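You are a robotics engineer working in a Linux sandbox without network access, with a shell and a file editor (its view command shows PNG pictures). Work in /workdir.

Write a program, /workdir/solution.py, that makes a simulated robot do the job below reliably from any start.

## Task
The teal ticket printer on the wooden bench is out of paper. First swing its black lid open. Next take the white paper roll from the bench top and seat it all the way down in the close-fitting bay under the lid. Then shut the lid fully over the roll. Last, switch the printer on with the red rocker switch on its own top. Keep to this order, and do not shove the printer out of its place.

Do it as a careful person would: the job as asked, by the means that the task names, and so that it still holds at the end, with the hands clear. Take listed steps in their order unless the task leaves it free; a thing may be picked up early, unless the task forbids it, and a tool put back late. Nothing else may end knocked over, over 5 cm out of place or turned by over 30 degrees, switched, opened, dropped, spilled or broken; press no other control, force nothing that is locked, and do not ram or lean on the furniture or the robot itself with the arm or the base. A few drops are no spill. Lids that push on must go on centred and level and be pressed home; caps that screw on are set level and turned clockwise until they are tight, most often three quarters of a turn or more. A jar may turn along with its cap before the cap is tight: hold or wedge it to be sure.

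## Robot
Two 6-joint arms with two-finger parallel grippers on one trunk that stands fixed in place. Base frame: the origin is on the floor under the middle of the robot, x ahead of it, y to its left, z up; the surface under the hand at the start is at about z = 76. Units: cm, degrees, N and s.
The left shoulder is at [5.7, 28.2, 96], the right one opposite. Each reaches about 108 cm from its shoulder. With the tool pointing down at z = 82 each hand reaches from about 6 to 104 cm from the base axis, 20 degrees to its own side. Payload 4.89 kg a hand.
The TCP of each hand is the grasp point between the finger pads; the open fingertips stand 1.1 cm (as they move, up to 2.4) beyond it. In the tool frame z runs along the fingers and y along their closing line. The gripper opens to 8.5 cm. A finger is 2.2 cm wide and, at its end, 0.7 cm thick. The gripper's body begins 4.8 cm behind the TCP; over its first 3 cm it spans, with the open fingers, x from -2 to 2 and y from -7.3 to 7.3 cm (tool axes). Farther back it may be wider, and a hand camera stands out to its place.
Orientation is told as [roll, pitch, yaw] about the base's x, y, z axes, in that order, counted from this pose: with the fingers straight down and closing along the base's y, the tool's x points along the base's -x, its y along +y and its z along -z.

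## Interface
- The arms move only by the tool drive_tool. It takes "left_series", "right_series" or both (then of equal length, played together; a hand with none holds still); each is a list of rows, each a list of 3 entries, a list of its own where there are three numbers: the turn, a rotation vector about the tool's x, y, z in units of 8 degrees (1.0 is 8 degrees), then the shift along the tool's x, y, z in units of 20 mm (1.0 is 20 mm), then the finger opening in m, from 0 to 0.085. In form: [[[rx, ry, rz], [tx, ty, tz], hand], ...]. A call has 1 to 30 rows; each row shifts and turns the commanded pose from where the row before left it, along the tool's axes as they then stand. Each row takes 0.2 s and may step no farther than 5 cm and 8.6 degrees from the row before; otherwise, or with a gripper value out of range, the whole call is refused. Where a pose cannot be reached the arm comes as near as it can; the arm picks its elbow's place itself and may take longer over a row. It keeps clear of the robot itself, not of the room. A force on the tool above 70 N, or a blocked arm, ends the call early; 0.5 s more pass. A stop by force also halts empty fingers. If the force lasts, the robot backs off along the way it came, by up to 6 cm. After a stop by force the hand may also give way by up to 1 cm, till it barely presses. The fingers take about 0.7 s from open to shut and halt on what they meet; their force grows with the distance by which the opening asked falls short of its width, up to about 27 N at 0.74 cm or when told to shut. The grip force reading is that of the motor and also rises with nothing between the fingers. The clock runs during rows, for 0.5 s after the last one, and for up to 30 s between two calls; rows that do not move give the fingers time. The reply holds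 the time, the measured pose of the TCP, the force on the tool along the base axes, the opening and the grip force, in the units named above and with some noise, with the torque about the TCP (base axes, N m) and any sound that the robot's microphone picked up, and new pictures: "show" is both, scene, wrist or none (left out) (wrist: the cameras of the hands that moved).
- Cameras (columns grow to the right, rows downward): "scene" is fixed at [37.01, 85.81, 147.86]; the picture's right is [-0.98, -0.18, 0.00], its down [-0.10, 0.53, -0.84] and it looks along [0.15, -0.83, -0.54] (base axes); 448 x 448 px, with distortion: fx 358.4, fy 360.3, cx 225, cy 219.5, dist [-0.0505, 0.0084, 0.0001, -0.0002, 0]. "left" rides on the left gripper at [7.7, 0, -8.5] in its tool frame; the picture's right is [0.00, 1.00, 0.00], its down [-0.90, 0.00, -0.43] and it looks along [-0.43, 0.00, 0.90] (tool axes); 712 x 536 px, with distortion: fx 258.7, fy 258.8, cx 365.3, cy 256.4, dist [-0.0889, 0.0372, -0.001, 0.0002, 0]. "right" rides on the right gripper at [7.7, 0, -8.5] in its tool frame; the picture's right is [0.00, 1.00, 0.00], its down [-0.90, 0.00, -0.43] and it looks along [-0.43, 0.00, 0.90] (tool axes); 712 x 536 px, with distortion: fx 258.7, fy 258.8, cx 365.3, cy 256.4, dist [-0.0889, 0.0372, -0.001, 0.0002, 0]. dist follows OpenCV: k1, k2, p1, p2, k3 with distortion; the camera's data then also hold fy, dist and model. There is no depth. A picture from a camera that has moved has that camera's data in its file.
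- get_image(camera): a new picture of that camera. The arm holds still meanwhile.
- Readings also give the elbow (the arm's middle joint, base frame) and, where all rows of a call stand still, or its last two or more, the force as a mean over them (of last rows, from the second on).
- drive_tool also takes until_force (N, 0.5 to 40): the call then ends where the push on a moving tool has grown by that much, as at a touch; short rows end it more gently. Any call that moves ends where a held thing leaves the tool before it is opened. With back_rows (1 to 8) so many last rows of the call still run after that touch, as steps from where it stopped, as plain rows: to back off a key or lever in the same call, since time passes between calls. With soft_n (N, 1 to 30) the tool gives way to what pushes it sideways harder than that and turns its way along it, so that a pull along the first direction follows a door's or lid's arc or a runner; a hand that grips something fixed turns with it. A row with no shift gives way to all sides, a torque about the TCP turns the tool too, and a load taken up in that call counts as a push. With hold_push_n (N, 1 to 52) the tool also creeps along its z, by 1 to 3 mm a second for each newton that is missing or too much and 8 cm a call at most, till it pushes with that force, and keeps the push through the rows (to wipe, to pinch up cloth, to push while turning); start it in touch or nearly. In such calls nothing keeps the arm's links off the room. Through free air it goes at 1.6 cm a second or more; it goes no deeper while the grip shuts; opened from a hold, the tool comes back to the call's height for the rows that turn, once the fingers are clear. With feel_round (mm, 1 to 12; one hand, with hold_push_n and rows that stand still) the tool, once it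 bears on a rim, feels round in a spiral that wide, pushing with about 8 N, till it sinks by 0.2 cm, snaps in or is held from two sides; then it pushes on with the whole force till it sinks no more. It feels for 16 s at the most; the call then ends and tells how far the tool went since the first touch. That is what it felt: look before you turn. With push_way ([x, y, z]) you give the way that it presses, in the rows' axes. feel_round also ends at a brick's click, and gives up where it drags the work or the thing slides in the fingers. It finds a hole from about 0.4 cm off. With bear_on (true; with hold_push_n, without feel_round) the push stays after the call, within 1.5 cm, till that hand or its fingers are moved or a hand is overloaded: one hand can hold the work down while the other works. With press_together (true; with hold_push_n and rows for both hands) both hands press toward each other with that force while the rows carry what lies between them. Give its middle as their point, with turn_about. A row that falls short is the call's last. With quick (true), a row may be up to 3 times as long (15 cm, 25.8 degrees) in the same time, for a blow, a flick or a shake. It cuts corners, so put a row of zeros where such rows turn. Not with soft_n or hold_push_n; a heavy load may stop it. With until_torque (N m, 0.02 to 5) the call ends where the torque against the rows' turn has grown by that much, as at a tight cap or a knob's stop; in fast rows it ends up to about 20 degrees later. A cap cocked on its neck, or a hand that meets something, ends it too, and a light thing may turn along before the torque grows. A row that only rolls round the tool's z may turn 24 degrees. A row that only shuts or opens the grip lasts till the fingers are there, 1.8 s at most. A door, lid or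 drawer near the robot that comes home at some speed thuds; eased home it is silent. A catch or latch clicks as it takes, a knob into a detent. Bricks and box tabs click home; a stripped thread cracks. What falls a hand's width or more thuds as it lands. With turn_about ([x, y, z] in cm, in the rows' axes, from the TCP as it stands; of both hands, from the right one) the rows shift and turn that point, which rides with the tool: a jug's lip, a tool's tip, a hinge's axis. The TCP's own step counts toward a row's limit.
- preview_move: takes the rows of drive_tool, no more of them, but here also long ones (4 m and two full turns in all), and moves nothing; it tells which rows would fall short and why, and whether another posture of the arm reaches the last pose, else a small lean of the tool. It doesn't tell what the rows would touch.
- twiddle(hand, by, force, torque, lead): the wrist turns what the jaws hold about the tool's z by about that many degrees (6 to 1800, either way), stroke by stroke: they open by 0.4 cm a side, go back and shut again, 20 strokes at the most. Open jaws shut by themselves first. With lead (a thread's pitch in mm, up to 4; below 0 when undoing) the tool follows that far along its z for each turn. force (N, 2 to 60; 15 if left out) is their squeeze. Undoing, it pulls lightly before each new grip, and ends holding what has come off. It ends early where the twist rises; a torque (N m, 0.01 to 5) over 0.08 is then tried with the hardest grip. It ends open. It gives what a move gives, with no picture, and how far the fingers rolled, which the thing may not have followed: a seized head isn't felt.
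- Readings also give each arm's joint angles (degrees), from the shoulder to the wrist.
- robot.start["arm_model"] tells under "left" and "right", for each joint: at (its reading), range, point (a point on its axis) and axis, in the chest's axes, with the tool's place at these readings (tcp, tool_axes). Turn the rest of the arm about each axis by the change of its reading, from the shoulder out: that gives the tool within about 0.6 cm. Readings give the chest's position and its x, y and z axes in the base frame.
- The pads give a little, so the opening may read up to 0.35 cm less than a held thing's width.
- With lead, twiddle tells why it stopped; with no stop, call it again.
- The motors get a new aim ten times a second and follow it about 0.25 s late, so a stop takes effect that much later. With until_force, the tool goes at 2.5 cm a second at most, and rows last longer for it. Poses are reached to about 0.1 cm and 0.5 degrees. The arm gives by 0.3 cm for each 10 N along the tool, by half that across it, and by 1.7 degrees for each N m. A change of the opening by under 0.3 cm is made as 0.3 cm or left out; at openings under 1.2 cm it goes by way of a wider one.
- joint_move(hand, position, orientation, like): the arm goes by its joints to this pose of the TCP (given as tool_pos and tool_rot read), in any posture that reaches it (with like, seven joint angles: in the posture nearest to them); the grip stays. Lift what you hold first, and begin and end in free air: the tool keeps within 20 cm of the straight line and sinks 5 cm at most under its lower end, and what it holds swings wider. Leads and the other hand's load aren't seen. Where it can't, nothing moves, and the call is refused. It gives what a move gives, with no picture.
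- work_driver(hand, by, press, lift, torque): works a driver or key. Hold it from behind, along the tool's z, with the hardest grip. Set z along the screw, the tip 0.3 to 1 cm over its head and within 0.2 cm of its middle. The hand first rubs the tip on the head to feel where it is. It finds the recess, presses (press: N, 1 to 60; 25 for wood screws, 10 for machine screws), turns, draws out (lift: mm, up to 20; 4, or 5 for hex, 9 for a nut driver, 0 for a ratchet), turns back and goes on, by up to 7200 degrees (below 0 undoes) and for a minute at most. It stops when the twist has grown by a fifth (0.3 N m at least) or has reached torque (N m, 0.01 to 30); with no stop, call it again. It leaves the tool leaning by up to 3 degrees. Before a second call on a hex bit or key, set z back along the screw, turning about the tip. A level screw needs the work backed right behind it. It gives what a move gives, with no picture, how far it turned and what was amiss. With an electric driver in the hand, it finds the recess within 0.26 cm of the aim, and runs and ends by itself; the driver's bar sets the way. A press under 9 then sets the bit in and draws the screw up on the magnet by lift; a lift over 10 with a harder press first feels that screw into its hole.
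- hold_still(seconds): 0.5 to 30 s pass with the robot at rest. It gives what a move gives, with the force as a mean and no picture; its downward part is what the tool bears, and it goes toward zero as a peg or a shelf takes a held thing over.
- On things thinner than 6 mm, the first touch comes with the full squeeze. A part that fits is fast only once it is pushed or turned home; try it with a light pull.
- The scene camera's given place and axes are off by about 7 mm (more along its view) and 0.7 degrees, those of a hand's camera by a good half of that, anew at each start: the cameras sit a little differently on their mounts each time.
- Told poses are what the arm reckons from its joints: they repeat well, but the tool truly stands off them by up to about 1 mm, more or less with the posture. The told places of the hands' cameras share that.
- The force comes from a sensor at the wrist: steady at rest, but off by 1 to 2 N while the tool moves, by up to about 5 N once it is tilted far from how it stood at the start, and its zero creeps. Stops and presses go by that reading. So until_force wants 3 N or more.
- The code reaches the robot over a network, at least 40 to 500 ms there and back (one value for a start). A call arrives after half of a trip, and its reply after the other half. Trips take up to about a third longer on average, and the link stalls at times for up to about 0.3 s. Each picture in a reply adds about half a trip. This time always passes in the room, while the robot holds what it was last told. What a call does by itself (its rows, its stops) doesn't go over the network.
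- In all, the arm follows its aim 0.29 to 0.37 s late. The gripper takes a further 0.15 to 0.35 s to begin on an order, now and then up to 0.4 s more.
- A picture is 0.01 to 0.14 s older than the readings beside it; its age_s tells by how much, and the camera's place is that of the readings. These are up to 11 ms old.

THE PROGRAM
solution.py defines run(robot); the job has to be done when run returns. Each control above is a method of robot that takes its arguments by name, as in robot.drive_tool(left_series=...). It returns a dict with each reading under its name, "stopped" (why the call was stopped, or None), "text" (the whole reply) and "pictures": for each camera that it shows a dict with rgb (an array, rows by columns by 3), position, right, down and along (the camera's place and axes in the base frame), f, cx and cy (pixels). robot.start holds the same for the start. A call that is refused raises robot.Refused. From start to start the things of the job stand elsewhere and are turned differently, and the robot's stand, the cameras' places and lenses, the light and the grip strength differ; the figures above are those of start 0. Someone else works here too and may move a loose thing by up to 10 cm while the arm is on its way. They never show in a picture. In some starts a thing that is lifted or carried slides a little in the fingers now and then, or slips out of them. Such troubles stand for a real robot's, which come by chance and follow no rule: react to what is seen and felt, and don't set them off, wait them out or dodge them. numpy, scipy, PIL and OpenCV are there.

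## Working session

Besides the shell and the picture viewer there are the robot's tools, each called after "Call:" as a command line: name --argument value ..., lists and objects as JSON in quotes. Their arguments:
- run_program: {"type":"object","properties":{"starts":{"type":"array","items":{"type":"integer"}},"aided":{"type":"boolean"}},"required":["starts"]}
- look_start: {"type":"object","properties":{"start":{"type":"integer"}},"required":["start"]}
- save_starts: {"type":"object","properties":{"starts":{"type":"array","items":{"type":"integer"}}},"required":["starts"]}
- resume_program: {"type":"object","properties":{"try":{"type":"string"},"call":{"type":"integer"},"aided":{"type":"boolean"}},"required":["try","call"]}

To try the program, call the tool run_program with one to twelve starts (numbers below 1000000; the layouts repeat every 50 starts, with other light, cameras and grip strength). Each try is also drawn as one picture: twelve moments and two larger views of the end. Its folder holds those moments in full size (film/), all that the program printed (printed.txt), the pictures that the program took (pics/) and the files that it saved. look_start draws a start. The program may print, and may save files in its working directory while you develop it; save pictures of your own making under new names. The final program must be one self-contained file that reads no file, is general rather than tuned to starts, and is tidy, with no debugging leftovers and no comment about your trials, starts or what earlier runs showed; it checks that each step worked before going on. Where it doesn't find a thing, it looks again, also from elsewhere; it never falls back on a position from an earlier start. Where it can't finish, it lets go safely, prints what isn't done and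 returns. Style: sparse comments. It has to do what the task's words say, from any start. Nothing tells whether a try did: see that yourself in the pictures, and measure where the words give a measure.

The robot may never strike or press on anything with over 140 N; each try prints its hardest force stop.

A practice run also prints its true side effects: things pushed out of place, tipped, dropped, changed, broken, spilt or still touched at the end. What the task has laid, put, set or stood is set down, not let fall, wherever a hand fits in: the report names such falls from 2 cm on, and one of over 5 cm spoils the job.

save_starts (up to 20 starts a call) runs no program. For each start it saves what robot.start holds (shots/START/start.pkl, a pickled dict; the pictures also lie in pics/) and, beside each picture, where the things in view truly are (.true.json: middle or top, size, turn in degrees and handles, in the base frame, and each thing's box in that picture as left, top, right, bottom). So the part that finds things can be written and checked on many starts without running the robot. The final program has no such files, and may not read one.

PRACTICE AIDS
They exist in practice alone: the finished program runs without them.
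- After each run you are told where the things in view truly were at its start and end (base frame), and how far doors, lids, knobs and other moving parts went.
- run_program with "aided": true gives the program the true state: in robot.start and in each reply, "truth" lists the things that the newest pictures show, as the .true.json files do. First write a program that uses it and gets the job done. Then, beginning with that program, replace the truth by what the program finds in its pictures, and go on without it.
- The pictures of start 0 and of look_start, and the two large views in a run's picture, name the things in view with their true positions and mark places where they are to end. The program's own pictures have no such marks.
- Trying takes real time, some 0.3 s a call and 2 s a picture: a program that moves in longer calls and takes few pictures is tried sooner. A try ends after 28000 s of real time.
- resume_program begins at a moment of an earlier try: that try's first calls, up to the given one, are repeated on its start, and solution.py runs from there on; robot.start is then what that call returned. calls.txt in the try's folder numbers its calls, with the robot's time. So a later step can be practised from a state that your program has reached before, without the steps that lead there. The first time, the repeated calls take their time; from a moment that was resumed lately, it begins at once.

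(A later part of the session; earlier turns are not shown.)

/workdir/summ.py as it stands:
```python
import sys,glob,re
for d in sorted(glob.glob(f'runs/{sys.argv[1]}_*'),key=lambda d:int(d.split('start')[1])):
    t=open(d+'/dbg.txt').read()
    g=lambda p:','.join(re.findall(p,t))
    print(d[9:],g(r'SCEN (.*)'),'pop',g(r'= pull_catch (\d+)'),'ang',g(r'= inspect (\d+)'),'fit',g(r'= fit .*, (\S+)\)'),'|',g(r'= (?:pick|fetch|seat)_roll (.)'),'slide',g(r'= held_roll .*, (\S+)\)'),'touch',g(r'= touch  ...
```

```bash
cd /workdir && python summ.py 025 2>&1 | tail -40; echo; cat runs/025_start112/dbg.txt | head -150
```

```text
start112 drop2 pop 5 ang 98,98,98,98,98,98,98,98 fit 0.24,1.00,1.00,0.97,0.99,0.91,0.66,0.99,0.99,0.96,0.95,0.98,0.93,0.98 | T,T,F,F,F,F,F,F,F,T,F slide -0.01 touch 0.35 F  |   
start113 drop1 pop 6 ang 98,98,98,8,1 fit 0.32,1.00,1.00,0.96,0.86,0.87,0.92 | T,F,T,T,T slide -0.05,-0.07 touch 0.46,0.43,0.00,0.04,0.15,-0.06 F 6,9,12,16,22,6,9 |   
start114 drop2 pop 5 ang 98,98,8,1 fit 0.27,0.99,1.00,1.00 | T,T,F slide -0.03 touch 0.43,0.39,0.02,0.03,0.14,-0.09 F 6,9,12,16,6 |   
start115 drop2 pop 3 ang 97,98,99,9,2 fit 0.36,1.00,1.00,0.97,0.97,0.78,0.78 | T,T,F,T,T,T slide -0.02,-0.06,-0.09 touch 0.29,0.41,0.01,0.03,0.11,-0.11 F 6,9,6 |   
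start116 lean pop 3 ang 100,99,2,2 fit 0.41,1.00,0.98,0.98,0.98,0.97,0.93 | T,T,F,T,T,T slide 0.05,-0.00,-0.06 touch 0.27,0.39,0.00,-0.02,0.12,-0.12 F 6,9,12,6,9 |   
start117 drop2 pop 3 ang 99,98,99,8,2 fit 0.22,1.00,1.00,0.98,0.98,0.99,0.97 | T,T,F,T,T,T slide -0.05,-0.02,-0.03 touch 0.35,0.38,0.01,-0.00,0.13,-0.10 F 6,9,6,9,12 | thud  
start134 lean pop 4 ang 98,99,3,0 fit 0.99,1.00,0.98,0.98,0.89,0.93 | T,T,F,T,T,T slide -0.07,-0.04,-0.05 touch 0.30,0.38,-0.01,-0.01,0.10,-0.12 F 6,9,12,6,9 |   

SCEN drop2
= spot_printer (0.88, Printer[93.79 12.75 85.4 ] 9.86) 
  l 3.9 measure_printer<find_printer p=[77.05, 9.77, 96.39] F=[0.0, 0.5, -0.1] w=8.51 e=[ 0.01 -0.07 -0.01]   
PIC 0 measure_printer<find_printer {'printer lid': ([88.8, 14.6, 85.4], -0.0), 'ticket roll': ([27.4, -5.8, 79.4], 0), 'printer switch': ([79.0, 16.1, 85.0], 9.0)}
= spot_printer (1.00, Printer[95.41 15.49 85.4 ] 13.11) 
  l 8.5 measure_printer<find_printer p=[86.35, 10.37, 94.42] F=[0.7, 0.6, 0.0] w=8.51 e=[0.   0.07 0.02]   
PIC 1 measure_printer<find_printer {'printer lid': ([88.8, 14.6, 85.4], -0.0), 'ticket roll': ([27.4, -5.8, 79.4], 0), 'printer switch': ([79.0, 16.1, 85.0], 9.0)}
  l 13.1 measure_printer<find_printer p=[77.95, 11.41, 96.43] F=[0.4, -0.6, -0.7] w=8.51 e=[0.07 0.   0.03]   
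PIC 2 measure_printer<find_printer {'printer lid': ([88.8, 14.6, 85.4], -0.0), 'ticket roll': ([27.4, -5.8, 79.4], 0), 'printer switch': ([79.0, 16.1, 85.0], 9.0)}
= survey ([ 0.08 -0.55 -0.99  0.18 -0.03  0.02], 0.93) Printer[94.76 16.19 85.  ] 15.08
  l 16.0 touch<measure_printer p=[86.19, 13.96, 92.11] F=[-0.2, 0.2, -0.1] w=0.0 e=[-0.01  0.07  0.01]   
  l 18.1 touch<measure_printer p=[86.21, 13.84, 89.29] F=[0.2, 0.1, -0.3] w=0.0 e=[ 0.01 -0.05 -0.01]   
  l 20.4 feel<touch p=[86.2, 13.85, 88.45] F=[0.2, 0.0, 0.2] w=0.0 e=[0. 0. 0.] 3 TOUCH 
= touch 0.35 
  l 22.0 measure_printer<find_printer p=[86.19, 13.79, 91.48] F=[0.5, 0.3, -0.8] w=0.0 e=[-0.01 -0.06  0.03]   
= survey ([ 0.02 -0.37 -1.33  0.22  0.1  -0.16], 0.85) Printer[94.67 16.23 85.35] 15.16
= measure_printer True 
  l 24.3 straddle_tab<open_lid p=[82.95, 12.94, 91.83] F=[0.2, 0.1, -0.7] w=6.02 e=[ 0.02 -0.1   0.05]   
  l 26.7 straddle_tab<open_lid p=[83.62, 13.28, 88.83] F=[0.1, 0.3, 0.0] w=6.02 e=[-0.05  0.03 -0.06] 6  
  r 32.3 hold_printer<open_lid p=[73.5, 4.65, 94.78] F=[0.6, 0.1, -1.6] w=0.0 e=[0.01 0.09 0.02]   
  r 35.2 hold_printer<open_lid p=[78.2, 11.26, 88.06] F=[0.8, -1.0, -0.9] w=0.0 e=[ 0.03 -0.02  0.04]   
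  r 37.2 feel<hold_printer p=[78.2, 11.23, 87.05] F=[1.1, 0.1, 0.5] w=0.0 e=[0. 0. 0.] 4 TOUCH 
  r 39.2 hold_printer<open_lid p=[78.15, 11.19, 87.0] F=[0.2, -2.5, 25.0] w=0.0 e=[-0.05 -0.04 -0.05]   
  l 41.6 jaws<grip_tab p=[83.64, 13.21, 88.84] F=[3.0, -3.4, 0.0] w=4.0 e=[-0.03 -0.04 -0.05]   
  l 42.8 pull_catch<open_lid p=[83.65, 13.21, 88.85] F=[3.8, -2.7, -3.6] w=4.0 e=[-0.06 -0.05 -0.24]   
  l 44.0 pull_catch<open_lid p=[83.65, 13.21, 88.86] F=[0.4, -2.5, -6.0] w=4.0 e=[-0.09 -0.05 -0.43]   
  l 45.2 pull_catch<open_lid p=[83.66, 13.21, 88.88] F=[1.9, -4.1, -9.1] w=4.0 e=[-0.12 -0.07 -0.61]   
  l 46.4 pull_catch<open_lid p=[83.67, 13.23, 88.89] F=[2.5, -4.2, -12.1] w=4.0 e=[-0.15 -0.06 -0.8 ]   
  l 47.5 pull_catch<open_lid p=[83.83, 13.29, 89.96] F=[0.3, -1.7, 0.1] w=4.0 e=[-0.04 -0.01  0.07]   
= pull_catch 5 
  l 53.9 swing_lid<open_lid p=[97.28, 17.01, 98.45] F=[-1.1, -1.4, 6.0] w=4.0 e=[-0.14  0.04  0.39]   
  l 58.1 jaws<leave_tab p=[97.33, 17.03, 98.44] F=[-0.4, 0.5, 0.1] w=6.05 e=[-0.09  0.06  0.38]   
  l 60.8 leave_tab<open_lid p=[93.23, 15.92, 102.62] F=[0.0, 0.8, -1.0] w=6.05 e=[-0.    0.03 -0.06]   
  r 62.4 release_printer<open_lid p=[78.2, 11.32, 90.43] F=[1.5, -0.2, -1.8] w=0.0 e=[ 0.    0.09 -1.62]   
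  r 66.5 release_printer<open_lid p=[55.0, -14.94, 120.12] F=[1.1, 0.2, -2.8] w=0.0 e=[0.   0.06 0.12]   
  l 68.9 inspect<open_lid p=[80.25, 12.31, 103.27] F=[0.1, 0.7, -0.5] w=8.51 e=[ 0.05  0.01 -0.08]   
PIC 3 inspect<open_lid {'printer lid': ([95.7, 16.6, 91.5], 98.4), 'ticket roll': ([27.4, -5.8, 79.4], 0), 'printer switch': ([79.1, 16.1, 85.0], 9.0)}
= track 1.00 Printer[94.66 16.34 85.35] 15.48
= inspect 98 
  r 73.1 open_lid p=[48.11, -11.93, 156.04] F=[0.4, -0.7, -3.1] w=0.0 e=[0.11 0.07 0.04]   
= open_lid None 
  l 77.4 load_roll p=[80.19, 12.36, 98.4] F=[0.5, 0.6, 0.5] w=8.51 e=[-0.01  0.02  0.05]   
= spot_roll (0.92, Roll[26.44 -7.38 79.35][0. 0. 1.]) 
= find_roll Roll[26.44 -7.38 79.35][0. 0. 1.] 
  l 84.1 pick_roll<load_roll p=[23.43, -0.17, 98.71] F=[1.3, 0.4, 0.1] w=8.51 e=[ 0.02 -0.09  0.15]   
PIC 4 pick_roll<load_roll {'printer lid': ([95.7, 16.6, 91.5], 98.4), 'ticket roll': ([27.4, -5.8, 79.4], 0), 'printer switch': ([79.1, 16.1, 85.0], 9.0)}
= fit (Roll[26.08 -7.64 79.35][0. 0. 1.], 0.24)
= spot_roll (1.00, Roll[27.35 -5.92 79.36][-0.  0.  1.]) 
  l 87.4 jaws<back_off p=[23.35, -0.19, 98.71] F=[1.1, 0.2, 0.3] w=8.51 e=[-0.08 -0.02  0.  ]   
  l 91.2 pick_roll<load_roll p=[24.05, 1.24, 98.58] F=[1.0, 0.4, -0.2] w=8.51 e=[-0.08 -0.06  0.01]   
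PIC 5 pick_roll<load_roll {'printer lid': ([95.7, 16.6, 91.5], 98.4), 'ticket roll': ([27.4, -5.8, 79.4], 0), 'printer switch': ([79.1, 16.1, 85.0], 9.0)}
= fit (Roll[27.35 -5.91 79.36][0. 0. 1.], 1.00)
  l 97.6 pick_roll<load_roll p=[26.38, -3.31, 87.72] F=[0.9, 0.9, 0.2] w=8.51 e=[0.18 0.01 0.02] 5  
PIC 6 pick_roll<load_roll {'printer lid': ([95.7, 16.6, 91.5], 98.4), 'ticket roll': ([27.4, -5.8, 79.4], 0), 'printer switch': ([79.1, 16.1, 85.0], 9.0)}
= fit (Roll[27.38 -5.87 79.42][-0.  0.  1.], 1.00)
  l 101.4 pick_roll<load_roll p=[27.44, -5.64, 82.32] F=[0.9, 0.4, 0.4] w=8.51 e=[ 0.18 -0.04  0.  ] 5  
PIC 7 pick_roll<load_roll {'printer lid': ([95.7, 16.6, 91.5], 98.4), 'ticket roll': ([27.4, -5.8, 79.4], 0), 'printer switch': ([79.1, 16.1, 85.0], 9.0)}
= fit (Roll[27.36 -5.85 79.5 ][-0.  0.  1.], 0.97)
  l 104.2 jaws<grip_roll p=[27.42, -5.63, 82.33] F=[1.4, 0.3, 3.0] w=6.27 e=[ 0.16 -0.03  0.01]   
= pick_roll True 
  l 106.6 fetch_roll<load_roll p=[27.49, -5.61, 85.85] F=[1.1, 0.5, -1.2] w=6.27 e=[0.07 0.02 0.02]   
  l 111.3 fetch_roll<load_roll p=[61.92, 7.26, 85.89] F=[0.9, 0.6, -1.4] w=6.27 e=[ 0.03 -0.01  0.06]   
= fetch_roll True 
PIC 8 seat_roll<load_roll {'printer lid': ([95.7, 16.6, 91.5], 98.4), 'ticket roll': ([61.9, 7.0, 82.9], 0), 'printer switch': ([79.1, 16.1, 85.0], 9.0)}
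= held_roll (Roll[61.92  7.11 83.07][0.01 0.   1.  ], -0.01) 
DROP at 9 17
  l 115.2 seat_roll<load_roll p=[79.14, 12.37, 93.74] F=[0.6, 0.0, 0.2] w=7.2 e=[ 0.02  0.02 -0.11]   
  l 117.8 jaws<seat_roll p=[79.14, 12.38, 93.76] F=[0.7, 0.0, 0.7] w=0.0 e=[ 0.02  0.03 -0.09]   
= seat_roll False 
  l 119.6 jaws<grip_roll p=[79.14, 12.38, 93.76] F=[0.6, -0.2, 0.0] w=0.0 e=[0. 0. 0.]   
  l 122.4 jaws<back_off p=[79.14, 12.38, 93.76] F=[0.8, 0.3, 0.4] w=8.51 e=[0. 0. 0.]   
  l 124.7 back_off<load_roll p=[78.83, 13.29, 96.0] F=[1.1, 0.4, -0.3] w=8.51 e=[-0.04 -0.08  0.05]   
PIC 9 load_roll {'printer lid': ([95.7, 16.6, 91.5], 98.5), 'ticket roll': ([65.7, 9.0, 79.2], 91), 'printer switch': ([79.1, 16.1, 85.0], 9.0)}
  l 129.7 inspect<load_roll p=[80.22, 12.39, 103.36] F=[0.0, -0.1, -0.5] w=8.51 e=[0.02 0.05 0.01]   
PIC 10 inspect<load_roll {'printer lid': ([95.7, 16.6, 91.5], 98.5), 'ticket roll': ([65.7, 9.0, 79.2], 91), 'printer switch': ([79.1, 16.1, 85.0], 9.0)}
= track 1.00 Printer[94.69 16.35 85.35] 15.54
= inspect 98 
= is_seated False 
  l 134.5 load_roll p=[80.28, 12.31, 98.39] F=[0.9, 0.2, 0.6] w=8.51 e=[ 0.04 -0.02  0.04]   
= spot_roll (0, None) 
= spot_roll (0, None) 
= spot_roll (0.87, Roll[65.56  8.93 79.15][-0.97 -0.24  0.  ]) 
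= spot_roll (0, None) 
= spot_roll (0, None) 
= spot_roll (0.50, Roll[64.14  8.15 79.15][-0.27  0.96  0.  ]) 
  r 138.0 views_around<find_roll p=[48.02, -12.05, 155.99] F=[0.6, -0.3, -2.6] w=0.0 e=[ 0.02 -0.05 -0.01]   
= spot_roll (0, None) 
= spot_roll (0, None) 
  l 142.5 views_around<find_roll p=[49.93, 19.93, 109.87] F=[0.2, 0.0, -0.3] w=8.51 e=[-0.07 -0.07 -0.13]   
PIC 11 views_around<find_roll {'printer lid': ([95.7, 16.6, 91.5], 98.5), 'ticket roll': ([65.7, 9.0, 79.2], 91), 'printer switch': ([79.1, 16.1, 85.0], 9.0)}
= spot_roll (0, None) 
= spot_roll (0, None) 
= spot_roll (0.59, Roll[65.68  9.46 79.14][ 0.97 -0.23  0.  ]) 
  l 148.2 views_around<find_roll p=[44.97, 9.97, 109.93] F=[0.6, 1.1, 0.2] w=8.51 e=[-0.03 -0.03 -0.07]   
PIC 12 views_around<find_roll {'printer lid': ([95.7, 16.6, 91.5], 98.5), 'ticket roll': ([65.7, 9.0, 79.2], 91), 'printer switch': ([79.1, 16.1, 85.0], 9.0)}
= spot_roll (0, None) 
= spot_roll (0, None) 
= spot_roll (0.66, Roll[ 51.61 -15.3   79.15][1.   0.03 0.  ]) 
  l 153.6 views_around<find_roll p=[69.96, 14.99, 112.08] F=[-0.5, -0.1, -0.9] w=8.51 e=[-0.04 -0.01  0.08]   
PIC 13 views_around<find_roll {'printer lid': ([95.7, 16.6, 91.5], 98.5), 'ticket roll': ([65.7, 9.0, 79.2], 91), 'printer switch': ([79.1, 16.1, 85.0], 9.0)}
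= spot_roll (0, None) 
= spot_roll (0, None) 
= spot_roll (0.95, Roll[65.67  8.92 79.14][0.97 0.24 0.  ]) 
= find_roll Roll[65.67  8.92 79.14][0.97 0.24 0.  ] 
  l 158.6 pick_roll<load_roll p=[54.68, 6.24, 94.2] F=[0.8, -0.2, -0.3] w=8.51 e=[ 0.02 -0.01  0.02]   
PIC 14 pick_roll<load_roll {'printer lid': ([95.7, 16.6, 91.5], 98.5), 'ticket roll': ([65.7, 9.0, 79.2], 91), 'printer switch': ([79.1, 16.1, 85.0], 9.0)}
= fit (Roll[65.72  8.94 79.17][0.97 0.23 0.  ], 0.99)
= spot_roll (0.25, Roll[58.58  6.92 79.35][-0.  0.  1.]) 
= spot_roll (0, None) 
= spot_roll (0.59, Roll[68.45  9.2  79.14][ 0.16 -0.99 -0.  ]) 
= pick_roll False 
  l 161.8 jaws<back_off p=[54.69, 6.25, 94.21] F=[0.7, 0.0, -0.5] w=8.51 e=[0.01 0.01 0.01]   
  l 164.0 back_off<load_roll p=[53.49, 5.92, 95.92] F=[0.1, 0.3, -0.8] w=8.51 e=[-0.02 -0.04 -0.03]   
PIC 15 load_roll {'printer lid': ([95.7, 16.6, 91.5], 98.5), 'ticket roll': ([65.7, 9.0, 79.2], 91), 'printer switch': ([79.1, 16.1, 85.0], 9.0)}
  l 171.1 inspect<load_roll p=[80.28, 12.36, 103.38] F=[0.5, -0.3, -0.8] w=8.51 e=[0.04 0.03 0.03]   
PIC 16 inspect<load_roll {'printer lid': ([95.7, 16.6, 91.5], 98.5), 'ticket roll': ([65.7, 9.0, 79.2], 91), 'printer switch': ([79.1, 16.1, 85.0], 9.0)}
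= track 1.00 Printer[94.68 16.29 85.35] 15.40
= inspect 98 
= is_seated False 
  l 175.8 load_roll p=[80.24, 12.4, 98.4] F=[0.4, 0.7, 0.2] w=8.51 e=[0.02 0.09 0.05]   
= spot_roll (0.24, Roll[58.52  7.46 79.34][ 0. -0.  1.]) 
= spot_roll (0, None) 
= spot_roll (0.54, Roll[68.12  9.04 79.15][-0.11  0.99 -0.  ]) 
= spot_roll (0, None) 
= spot_roll (0, None) 
= spot_roll (0.52, Roll[64.1   7.91 79.15][-0.41  0.91  0.  ]) 
  r 179.7 views_around<find_roll p=[48.03, -12.02, 155.98] F=[0.9, -0.8, -3.1] w=0.0 e=[ 0.03 -0.02 -0.02]   
= spot_roll (0, None) 
= spot_roll (0, None) 
  l 184.3 views_around<find_roll p=[49.92, 19.89, 109.81] F=[0.6, -0.1, -0.5] w=8.51 e=[-0.08 -0.11 -0.19]   
PIC 17 views_around<find_roll {'printer lid': ([95.7, 16.6, 91.5], 98.5), 'ticket roll': ([65.7, 9.0, 79.2], 91), 'printer switch': ([79.1, 16.1, 85.0], 9.0)}
= spot_roll (0, None) 
= spot_roll (0, None) 
= spot_roll (0.85, Roll[65.84  8.78 79.15][-0.95 -0.31 -0.  ]) 
  l 189.9 views_around<find_roll p=[45.07, 9.98, 110.04] F=[0.4, 0.8, 0.2] w=8.51 e=[ 0.07 -0.02  0.04]   
PIC 18 views_around<find_roll {'printer lid': ([95.7, 16.6, 91.5], 98.5), 'ticket roll': ([65.7, 9.0, 79.2], 91), 'printer switch': ([79.1, 16.1, 85.0], 9.0)}
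= spot_roll (0, None) 
= spot_roll (0, None) 
= spot_roll (0.91, Roll[65.77  8.99 79.14][-0.96 -0.28 -0.  ]) 
= find_roll Roll[65.77  8.99 79.14][-0.96 -0.28 -0.  ] 
  l 195.9 pick_roll<load_roll p=[76.58, 12.25, 94.11] F=[-0.7, 1.1, 0.7] w=8.51 e=[-0.05  0.03 -0.08]   
PIC 19 pick_roll<load_roll {'printer lid': ([95.7, 16.6, 91.5], 98.5), 'ticket roll': ([65.7, 9.0, 79.2], 91), 'printer switch': ([79.1, 16.1, 85.0], 9.0)}
= fit (Roll[65.57  8.97 79.14][-0.97 -0.23  0.  ], 0.91)
  l 202.4 pick_roll<load_roll p=[69.9, 9.98, 84.54] F=[-0.7, 1.1, 0.9] w=8.51 e=[ 0.02 -0.03  0.18] 5  
PIC 20 pick_roll<load_roll {'printer lid': ([95.7, 16.6, 91.5], 98.5), 'ticket roll': ([65.7, 9.0, 79.2], 91), 'printer switch': ([79.1, 16.1, 85.0], 9.0)}
= fit (Roll[65.56  8.92 79.2 ][-0.97 -0.23  0.  ], 0.66)
= spot_roll (0, None) 
= spot_roll (0, None) 
= spot_roll (0, None) 
= pick_roll False 
```

```bash
cd /workdir && cat src/job.py
```

```text
LOOKOUTS = [((50, 20, 110), 0, 15), ((45, 10, 110), -80, 20), ((70, 15, 112), 0, 20),
            ((42, -18, 112), -70, 25), ((70, -12, 112), -30, 20), ((45, 35, 110), 50, 20)]
STANDBY = np.array([55, -15, 120.0]), tool(30, 55)
PARKED = np.array([48, -12, 156.0]), tool(20, 60)
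PARKED_SHOULDER = np.array([0, -33.0])
LEFT_ARM_AXIS = np.array([6, 42, 0.0])
OPEN, AJAR = 99, 20
ROLL_LEAN, LYING_LEAN = 25, 35
FAR, NEAR = 18, 6

# In the printer's frame
LID_SPOT, DECK_SPOT, ON_SPOT = (-9.3, 0, 0.5), (-16.2, 0.4, -0.6), (-14.4, 4, 0)
BAY_FLOOR = (-6.9, 0, -8.2)


def bearing(vector):
    return np.degrees(np.arctan2(vector[1], vector[0]))


def on_fingertip(point, axes):
    """The TCP's place when the lowest corner of the shut fingers is on the point."""
    return point - axes @ [-1.1 * np.sign(axes[2, 0]), 0, 2.4]


def backed(pose, distance):
    pos, axes = pose
    return pos - distance * axes[:, 2], axes


def grasps(roll):
    """Poses that grip the roll, the best first. A lying one is taken by its top, unless that points away."""
    outward = bearing(roll.centre - LEFT_ARM_AXIS)
    if roll.upright:
        return [(roll.centre + turn(Z, outward + swerve) @ [-0.3, 0, height], tool(outward + swerve, lean))
                for lean, height in ((ROLL_LEAN, 2.9), (45, 1.8)) for swerve in (0, 35, -35)]
    top = roll.axes[:, 2]
    ends = [top, -top] if top @ turn(Z, outward)[:, 0] < 0.3 else [-top]
    return [(roll.centre + end + 0.3 * Z, tool(bearing(-end), LYING_LEAN)) for end in ends]


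class Job:
    """The left hand does the work; the right one holds the printer down while its catch is pulled open."""

    def __init__(self, robot):
        self.robot = robot
        self.hand, self.helper = Arm(robot, 'left'), Arm(robot, 'right')
        self.first_views = [View(picture, None if camera == 'scene' else 8.5)
                            for camera, picture in robot.start['pictures'].items()]
        self.mount = np.zeros(6)
        self.bench = 76.0
        self.lid = 0
        self.printer = self.overview = self.grip = None

    # Looking

    def look(self, *path, **options):
        if path:
            self.hand.go(*path, **options)
        return View(self.hand.picture(), self.hand.width, self.mount)

    def views_around(self):
        self.helper.go(PARKED)
        yield View(self.robot.get_image(camera='scene')['pictures']['scene'])
        for pos, yaw, lean in LOOKOUTS:
            pose = np.array(pos, float), tool(yaw, lean)
            if self.hand.reaches(pose):
                yield self.look(pose, opening=8.5)

    def facing(self, lean):
        return tool(self.printer.yaw, lean, 180)

    def sideways(self, lean):
        return tool(self.printer.yaw - 90, lean)

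    def hub(self):
        """A pose over the printer from which the wrist can turn to all others."""
        return self.printer.at(-15, 0, 13), self.sideways(15)

    def find_printer(self):
        for view in itertools.chain(self.first_views, self.views_around()):
            rating, self.printer = spot_printer(view, self.bench)
            if rating > 0.3 and self.measure_printer():
                return
        raise Failed('the printer was not found')

    def measure_printer(self):
        front = self.printer.at(-17, 0, 11), tool(self.printer.yaw, 10)
        if not self.hand.reaches(front):
            return False
        views = [self.look(front)]
        rating, self.printer = spot_printer(views[0], self.bench)
        if rating < 0.3:
            return False
        printer = self.printer
        views.append(self.look((printer.at(-10, -3, 9), self.sideways(15))))
        views.append(self.look((printer.at(-18, 0, 11), self.facing(15))))
        if printer.survey(views, 0.5)[1] < 0.6:
            self.hand.go(self.hub())
            return False
        printer.origin[2] += self.touch(LID_SPOT, self.facing(15))
        self.hand.nudge(3 * Z)
        self.bench = printer.origin[2] - Printer.HINGE_HEIGHT
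        self.mount, _ = printer.survey(views, 0.01)
        return True

    def inspect(self, *path):
        """Looks down on the printer from in front, for its place and its lid's angle."""
        for _ in range(3):
            self.overview = view = self.look(*path, (self.printer.at(-15, 0, 18), self.facing(25)), opening=8.5)
            if self.printer.track(view, self.printer.lid_angle(view)[0]) > 0.75:
                self.lid, _ = self.printer.lid_angle(view)
                return
            rating, printer = max((spot_printer(view, self.bench, angle) for angle in (0, OPEN)), key=rating_of)
            if rating > 0.3:
                self.printer, path = printer, ()
        raise Failed('the printer is no longer seen')

    # Touching

    def touch(self, spot, axes):
        """Feels for a spot on the printer with shut fingers; returns how much higher it is than expected."""
        hand, pos = self.hand, on_fingertip(self.printer.at(*spot), axes)
        hand.go((pos + 4 * Z, axes), opening=0)
        hand.go((pos + 1.2 * Z, axes), step=1.5)
        if not hand.feel(pos - 1.5 * Z, 3, 0.2):
            raise Failed('the printer is not felt where it was seen')
        return hand.pos[2] - pos[2]

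    def press(self, spot, axes, home):
        """Presses a spot harder and harder, till a light touch finds that it stays down at the height `home`."""
        hand, pos = self.hand, on_fingertip(self.printer.at(*spot), axes)
        forces = [6, 9, 12, 16, 22, 28, 34, 40]
        while (height := self.touch(spot, axes)) > home and forces:
            while forces and hand.pos[2] > pos[2] + home:
                hand.nudge(-4 * Z, 0.2, until_force=forces.pop(0))
        hand.nudge(4 * Z, 2)
        return height <= home

    # The lid

    def pinch(self, angle, back=0.0, up=0.0):
        """The pose that holds the lid's tab at this angle of the lid."""
        axes = self.facing(np.interp(angle, [40, 97], [15, 45]))
        return self.printer.at(-11.55, 0, 1.8, lid=angle) - axes @ [-0.6 - up, 0, 1.64 + back], axes

    def straddle_tab(self, angle):
        """Returns the lid's angle then: over a raised lid the fingers reach across its edge and draw it in."""
        hand = self.hand
        if angle < 60:
            hand.go(self.pinch(angle, 3), opening=6, step=2)
            hand.follow([self.pinch(angle)], 0.5, until_force=6)
            return angle
        beyond = min(angle + 3, 101)
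        hand.go(self.pinch(beyond, 5, 0.9), opening=6)
        hand.follow([self.pinch(beyond, 0, 0.9)], 0.5, until_force=6)
        hand.follow([self.pinch(angle - 5)], 0.4, until_force=8)
        return angle - 5

    def grip_tab(self):
        return abs(self.hand.jaws(0) - 4) < 0.5

    def swing_lid(self, start, end):
        angles = np.linspace(start, end, int(abs(end - start) / 3.5) + 2)[1:]
        self.hand.follow([self.pinch(angle) for angle in angles], 1.2)

    def leave_tab(self):
        hand = self.hand
        hand.jaws(6)
        hand.go((hand.pos + hand.axes @ [0.7, 0, -2], hand.axes), backed(hand.pose, 6), step=1.5)

    def hold_printer(self, force):
        helper, axes = self.helper, tool(self.printer.yaw + 40, 55)
        pos = on_fingertip(self.printer.at(*DECK_SPOT), axes)
        helper.go(STANDBY, backed((pos + 2 * Z, axes), 10), opening=0)
        helper.go((pos + Z, axes), step=2)
        if not helper.feel(pos - Z):
            raise Failed('the printer is not felt where it was seen')
        helper.send(helper.still(5), hold_push_n=force, push_way=(axes.T @ -Z).tolist(), bear_on=True)

    def release_printer(self):
        helper = self.helper
        helper.nudge(5 * Z, 2)
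        helper.aim = helper.pose
        helper.go(backed(helper.pose, 15), STANDBY)

    def pull_catch(self):
        """Lifts the tab a degree at a time till the lid comes along. Returns its angle, or 0."""
        hand = self.hand
        for angle in range(1, 16):
            if not hand.follow([self.pinch(angle)]) or hand.width < 3.4:
                break
            if angle > 2 and hand.pos[2] > self.pinch(angle)[0][2] - 0.25:
                return angle
        return 0

    def open_lid(self):
        for push in (25, 35, 45, 45):
            latched = self.lid < AJAR
            angle = self.straddle_tab(0 if latched else self.lid)
            if latched:
                self.hold_printer(push)
            if self.grip_tab():
                angle = self.pull_catch() if latched else angle
                if angle:
                    self.swing_lid(angle, OPEN)
            self.leave_tab()
            if latched:
                self.release_printer()
            self.inspect()
            if self.lid > OPEN - 7:
                self.helper.go(PARKED)
                return
        raise Failed('the lid does not open')

    def shut_lid(self):
        for _ in range(4):
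            if self.lid > AJAR:
                angle = self.straddle_tab(self.lid)
                if self.grip_tab():
                    self.swing_lid(angle, 3.5)
                self.leave_tab()
            elif self.press(LID_SPOT, self.facing(15), 0.12):
                return
            self.inspect()
        raise Failed('the lid does not shut')

    # The roll

    def see_roll(self, view, lying_rating=0.9):
        """The roll standing or lying on the bench or standing on the printer, or None."""
        def on_printer(point):
            x, y, _ = self.printer.local(point)
            return -18 < x < 0 and abs(y) < 7

        def on_bench(point):
            return 5 < point[0] < 115 and abs(point[1]) < 80 and not on_printer(point)

        for floor, plausible in ((self.bench, on_bench), (self.printer.at(*DECK_SPOT)[2], on_printer)):
            rating, roll = spot_roll(view, standing_guesses(view, floor), plausible)
            if rating > 0.55:
                return roll
        if view.jaws is None:  # from the far scene camera, flat white things pass for a lying roll
            return None
        rating, roll = spot_roll(view, lying_guesses(view, self.bench), on_bench)
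        return roll if rating > lying_rating else None

    def find_roll(self, views):
        fresh, again = itertools.tee(itertools.chain(views, self.views_around()))
        for views, lying_rating in ((fresh, 0.9), (again, 0.8)):
            for view in views:
                if roll := self.see_roll(view, lying_rating):
                    return roll
        raise Failed('the roll was not found')

    def can_grasp(self, pose):
        """Whether the hand gets there with its wrist clear of the other arm."""
        wrist, _ = backed(pose, 40)
        return np.linalg.norm(wrist[:2] - PARKED_SHOULDER) > 22 and self.hand.route(backed(pose, FAR), pose)

    def pick_roll(self, roll, choice):
        """Closes in on the roll, looking again at each stage; tells whether it is in the hand."""
        hand, back = self.hand, FAR
        for _ in range(9):
            if back == FAR:
                options = [i for i, pose in enumerate(grasps(roll)) if self.can_grasp(pose)]
                if not options:
                    raise Failed('the roll is out of reach')
                option = options[choice % len(options)]
                hand.go(backed(grasps(roll)[option], FAR), opening=8.5)
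            elif not hand.follow([backed(grasps(roll)[option], back)], 0.5, until_force=5):
                break
            view = self.look()
            seen, share = roll.fitted(view)
            moved = np.linalg.norm(seen.centre - roll.centre) > (3 if back == FAR else 0.7)
            wrong_end = back == FAR and not roll.upright and seen.likeness(view) < 0.5
            if share < 0.7 or moved or wrong_end:
                roll = self.see_roll(view)
                if roll is None:
                    break
                self.back_off()
                back = FAR
            elif back:
                roll, back = seen, NEAR if back == FAR else 0
            elif self.grip_roll():
                self.grip = (seen.centre - hand.pos) @ hand.axes, hand.axes.T @ seen.axes
                return True
            else:
                break
        return False

    def grip_roll(self):
        return abs(self.hand.jaws(0) - 6.3) < 0.35

    def back_off(self):
        hand = self.hand
        hand.jaws(8.5)
        distance = (self.bench + 20 - hand.pos[2]) / -hand.axes[2, 2]
        if distance > 0:
            pos, axes = backed(hand.pose, min(distance, 9))
            hand.go((pos, axes), (np.r_[pos[:2], self.bench + 20], axes), step=2)

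    def held_roll(self, view):
        """The roll as seen in the hand, or None, and how far it has slid."""
        hand, (offset, axes) = self.hand, self.grip
        gripped = hand.pos + hand.axes @ offset
        guesses = [Roll(gripped - slide * Z, hand.axes @ axes) for slide in (0, 0.7, 1.4, 2.1)]
        roll, share = max((guess.fitted(view, held=True) for guess in guesses), key=lambda fit: fit[1])
        return roll if share > 0.6 else None, gripped[2] - roll.centre[2]

    def carry(self, *path, step):
        return self.hand.travel(*path, step=step) and self.hand.width > 5.5

    def staging(self, height):
        return np.r_[self.printer.at(-34, 0, 0)[:2], height]

    def fetch_roll(self):
        """Carries the roll low over the bench to the front of the printer; tells whether it got there, standing.

        One that was lying is stood up there, or, if held by its bottom, laid so that its top can be taken next.
        """
        hand, top = self.hand, self.grip[1][:, 2]
        standing, across = (hand.axes @ top)[2] > 0.7, self.printer.yaw + 60
        lean = np.degrees(np.arccos(-hand.axes[2, 2]))
        lifted = hand.pos + (3.5 if standing else 4.5) * Z
        path = [(self.staging(lifted[2]), self.sideways(lean) if standing else tool(across, lean))]
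        if not standing and top[2] < 0:
            path.append((path[0][0], tool(across, lean - 90)))
        return self.carry((lifted, hand.axes), step=1) and self.carry(*path, step=2.5) and standing

    def set_down(self):
        """Lowers the roll till it touches and lets go; returns it as it would then rest on the bench."""
        hand, (offset, axes) = self.hand, self.grip
        hand.feel(hand.pos - 25 * Z, 5, 0.4)
        self.grip = None
        hand.jaws(6.9)
        roll = Roll(hand.pos + hand.axes @ offset, hand.axes @ axes)
        roll.centre[2] = self.bench + (Roll.HALF if roll.upright else Roll.RADIUS)
        return roll

    def seat_roll(self):
        """Lowers the roll into the bay, if it still sits well in the hand; tells whether it was left there."""
        hand, printer, axes = self.hand, self.printer, self.sideways(ROLL_LEAN)
        roll, slide = self.held_roll(self.look())
        if roll is None or slide > 1 or np.linalg.norm(rotvec(axes.T @ hand.axes)) > 3:
            return False
        over = printer.at(-6.9, 0.3, 8.5)
        if not self.carry((printer.at(-27, 0.3, 8.5), axes), (over, axes), step=2):
            return False
        view = self.look()
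        printer.track(view, self.lid)
        roll, _ = self.held_roll(view)
        if roll is None:
            return False
        seat = printer.at(*BAY_FLOOR) + Roll.HALF * Z + hand.pos - roll.centre
        if not self.carry((np.r_[seat[:2], over[2]], axes), step=1):
            return False
        hand.feel(seat - Z, 6, 0.4)
        down = hand.pos[2] < seat[2] + 1.5
        if down:
            self.grip = None
            hand.jaws(6.9)
        hand.feel(np.r_[hand.pos[:2], over[2]], 8, 0.5)
        return down

    def is_seated(self):
        """Whether the bay holds something white with the roll's outline at the height of its floor."""
        printer, view = self.printer, self.overview
        inside = view.colours(printer.origin + grid(range(-10, -2), (-1.5, 0, 1.5), -1.6) @ printer.axes.T)
        deck = view.colours(printer.origin + grid((-17, -13), (-1, 0, 1, 2), -0.6) @ printer.axes.T)
        if np.mean(inside.min(1) > 1.1 * np.median(deck[:, 1])) < 0.25:
            return False
        floor = printer.at(*BAY_FLOOR)
        rating, _ = spot_roll(view, standing_guesses(view, floor[2]),
                              lambda point: np.linalg.norm((point - floor)[:2]) < 3.5)
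        lying = (Roll(printer.at(x, 0, BAY_FLOOR[2] + Roll.RADIUS), printer.axes @ turn(axis, 90))
                 for x in (-8, -6.6, -5.2) for axis in (X, Y))
        return rating > 0.55 or any(roll.fitted(view)[1] > 0.8 for roll in lying)

    def put_aside(self):
        """Sets the roll down in front of the printer for a new grip; returns it, or None if the hand has lost it."""
        if not self.grip_roll():
            return None
        self.carry((self.staging(self.hand.pos[2]), self.hand.axes), step=2)
        return self.set_down() if self.grip_roll() else None

    def load_roll(self):
        views, roll, misses = self.first_views, None, 0
        for _ in range(8):
            self.hand.go(self.hub())
            if self.pick_roll(roll or self.find_roll(views), misses):
                placed = self.fetch_roll() and self.seat_roll()
                roll, misses = None if placed else self.put_aside(), 0
            else:
                roll, misses = None, misses + 1
            self.grip = None
            self.back_off()
            if roll is None:
                views = [self.look()]
                self.inspect(self.hub())
                if self.is_seated():
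                    return
                views.append(self.overview)
        raise Failed('the roll could not be seated')

    # The switch

    def switch_on(self):
        """The rocker is on when its far end stands less than 0.6 cm over the deck."""
        axes = self.facing(30)
        deck = self.touch(DECK_SPOT, axes)
        self.hand.nudge(2.5 * Z)
        if not self.press(ON_SPOT, axes, deck):
            raise Failed('the rocker does not stay on')
        self.inspect()
        if self.lid > AJAR:
            raise Failed('the lid has come open again')

    def let_go(self):
        if self.grip is not None:
            self.set_down()
        for arm in (self.hand, self.helper):
            arm.aim = arm.pose
            if arm.width > 1:
                arm.jaws(min(arm.width + 0.6, 8.5))
            if arm.pos[2] < self.bench + 30:
                arm.feel(arm.pos + 10 * Z, 10, 0.5)


def run(robot):
    job = Job(robot)
    steps = [('find the printer', job.find_printer), ('open the lid', job.open_lid), ('seat the roll', job.load_roll),
             ('shut the lid', job.shut_lid), ('switch the printer on', job.switch_on)]
    for i, (_, step) in enumerate(steps):
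        try:
            step()
        except (Failed, robot.Refused) as trouble:
            print(f'Stopped: {trouble}. Not done: {", ".join(name for name, _ in steps[i:])}.')
            job.let_go()
            return
    print('The roll is seated, the lid shut and the printer on.')
```

```bash
cd /workdir && cat src/roll.py; cat hk.sh; cat mk.sh
```

```text
def circle(radius, z, angles):
    """Points and tangents on a circle round the z axis."""
    c, s = np.cos(angles), np.sin(angles)
    return np.c_[radius * c, radius * s, 0 * c + z], np.c_[-s, c, 0 * c]


def whiteness(colours):
    """The weakest channel's level, and whether the colour is nearly neutral."""
    level = colours.min(-1) + 4
    return level, level > 0.73 * (colours.max(-1) + 4)


class Roll:
    """Its frame: origin in the middle, z toward its top, the end that shows the dark core."""

    RADIUS, HALF, CORE = 3.2, 3.4, 1.25

    def __init__(self, centre, axes=np.eye(3)):
        self.centre, self.axes = np.array(centre, float), axes

    @property
    def upright(self):
        return self.axes[2, 2] > 0.7

    @classmethod
    def shows_end(cls, eye):
        return abs(eye[2]) - cls.HALF > 0.25 * np.hypot(eye[0], eye[1])

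    @classmethod
    def outline(cls, eye, margin=0.0):
        radius, end = cls.RADIUS + margin, np.sign(eye[2]) * (cls.HALF + margin)
        around = np.linspace(0, 2 * np.pi, 40, endpoint=False)
        toward = np.arctan2(eye[1], eye[0])
        span = np.arccos(min(1, radius / np.hypot(eye[0], eye[1])))
        near = np.cos(around - toward) > np.cos(span)
        parts = [circle(radius, -end, around[near])]
        if span > 0.3:
            for z in np.linspace(-2.8, 2.8, 8):
                parts.append((circle(radius, z, toward + np.array([-span, span]))[0], np.array([Z, Z])))
        if margin or not cls.shows_end(eye):
            parts.append(circle(radius, end, around[near == (abs(eye[2]) < cls.HALF)]))
        else:
            parts.append(circle(radius, end, around))
            if end > 0:
                parts.append(circle(cls.CORE, end, around[::2]))
        return tuple(np.vstack(part) for part in zip(*parts))

    def fitted(self, view, held=False):
        """The roll moved onto the picture's edges, and the share of its outline that was met."""
        spread = [1, 1, 1, 6, 6, 0.01] if held else [2, 2, 0.1, 0.01, 0.01, 0.01 if self.upright else 15]

        def place(params):
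            return self.centre + params[:3], turn(params[3:], 1) @ self.axes

        def outline(view, params):
            centre, axes = place(params)
            return self.outline((view.eye - centre) @ axes)

        params, (share,) = fit_outline([view], outline, place, np.zeros(6), np.zeros(6), spread, (12, 7, 4, 3))
        return Roll(*place(params)), share

    def likeness(self, view):
        """Up to 1 where the picture is white within the outline, not round it, and has a core in the top alone."""
        def sample(*rings):
            points = self.centre + np.vstack([points for points, _ in rings]) @ self.axes.T
            return *whiteness(view.colours(points)), view.shows(points)

        eye = (view.eye - self.centre) @ self.axes
        end, around = np.sign(eye[2]) * self.HALF, np.linspace(0, 2 * np.pi, 16, endpoint=False)
        face = sample(circle(1.9, end, around), circle(2.6, end, around))
        near = np.arctan2(eye[1], eye[0]) + np.array([-0.6, 0, 0.6])
        level, pale, shown = face if self.upright else sample(*(circle(self.RADIUS, z, near) for z in (-2.4, 0, 2.4)))
        white = np.median(level)
        rating = np.mean(shown & pale & (level > 0.75 * white))
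        if self.upright or self.shows_end(eye):
            level, _, shown = sample(circle(0.6, end, around[::2]))
            rating *= np.mean(shown & ((level < 0.72 * np.median(face[0])) == (end > 0)))
        if rating < 0.6 or white < 70:
            return 0
        level, pale, _ = sample(self.outline(eye, 0.6))
        return rating * np.mean((level < 0.75 * white) | (~pale & self.upright))


def standing_guesses(view, floor):
    """A standing roll for each dark patch with about the core's size."""
    level, patches = view.rgb.min(-1), {}
    for limit in range(50, 230, 15):
        _, _, stats, centres = cv2.connectedComponentsWithStats(np.uint8(level < limit))
        for (_, _, width, height, area), centre in zip(stats[1:], centres[1:]):
            if area > max(8, 0.4 * width * height):
                patches[tuple(np.round(centre / 3))] = centre, area
    for centre, area in patches.values():
        top = view.on_level(centre, floor + 2 * Roll.HALF)
        if 0.4 < area * (np.linalg.norm(top - view.eye) / view.focal[0]) ** 2 < 16:
            yield Roll(top - Roll.HALF * Z)


def lying_guesses(view, floor):
    """Lying rolls of all headings for each white patch with about the roll's width."""
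    (level, pale), tried = whiteness(view.rgb), []
    for limit in range(90, 230, 30):
        depth = cv2.distanceTransform(np.uint8(pale & (level > limit)), cv2.DIST_L2, 5)
        peaks = (depth > 5) & (depth >= cv2.dilate(depth, np.ones((15, 15))))
        for column, row in cv2.connectedComponentsWithStats(np.uint8(peaks))[3][1:]:
            middle = view.on_level((column, row), floor + Roll.RADIUS)
            radius = depth[round(row), round(column)] * (middle - view.eye) @ view.axes[:, 2] / view.focal[0]
            if 2.3 < radius < 4.2 and all(np.linalg.norm(middle - other) > 0.6 for other in tried):
                tried.append(middle)
                yield from (Roll(middle, turn(Z, heading) @ turn(Y, 90)) for heading in range(0, 360, 20))


def spot_roll(view, guesses, plausible):
    """The guess that the picture bears out best, fitted, with a rating up to 1."""
    rated = [(guess.likeness(view), guess) for guess in guesses if plausible(guess.centre)]
    best = 0, None
    for likeness, guess in sorted(rated, key=rating_of, reverse=True)[:30]:
        if likeness > 0.3:
            roll, share = guess.fitted(view)
            best = max(best, (share * np.sqrt(roll.likeness(view)), roll), key=rating_of)
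    return best
cd /workdir; sed "s/SCENARIOS/$1/" src/harness.py > /tmp/h.py; sh mk.sh /tmp/h.py
cd /workdir; cat src/core.py src/vision.py src/roll.py src/job.py > lib.py
if [ "$1" = final ]; then cp lib.py solution.py; else cat lib.py src/debug.py $1 > solution.py; fi
```

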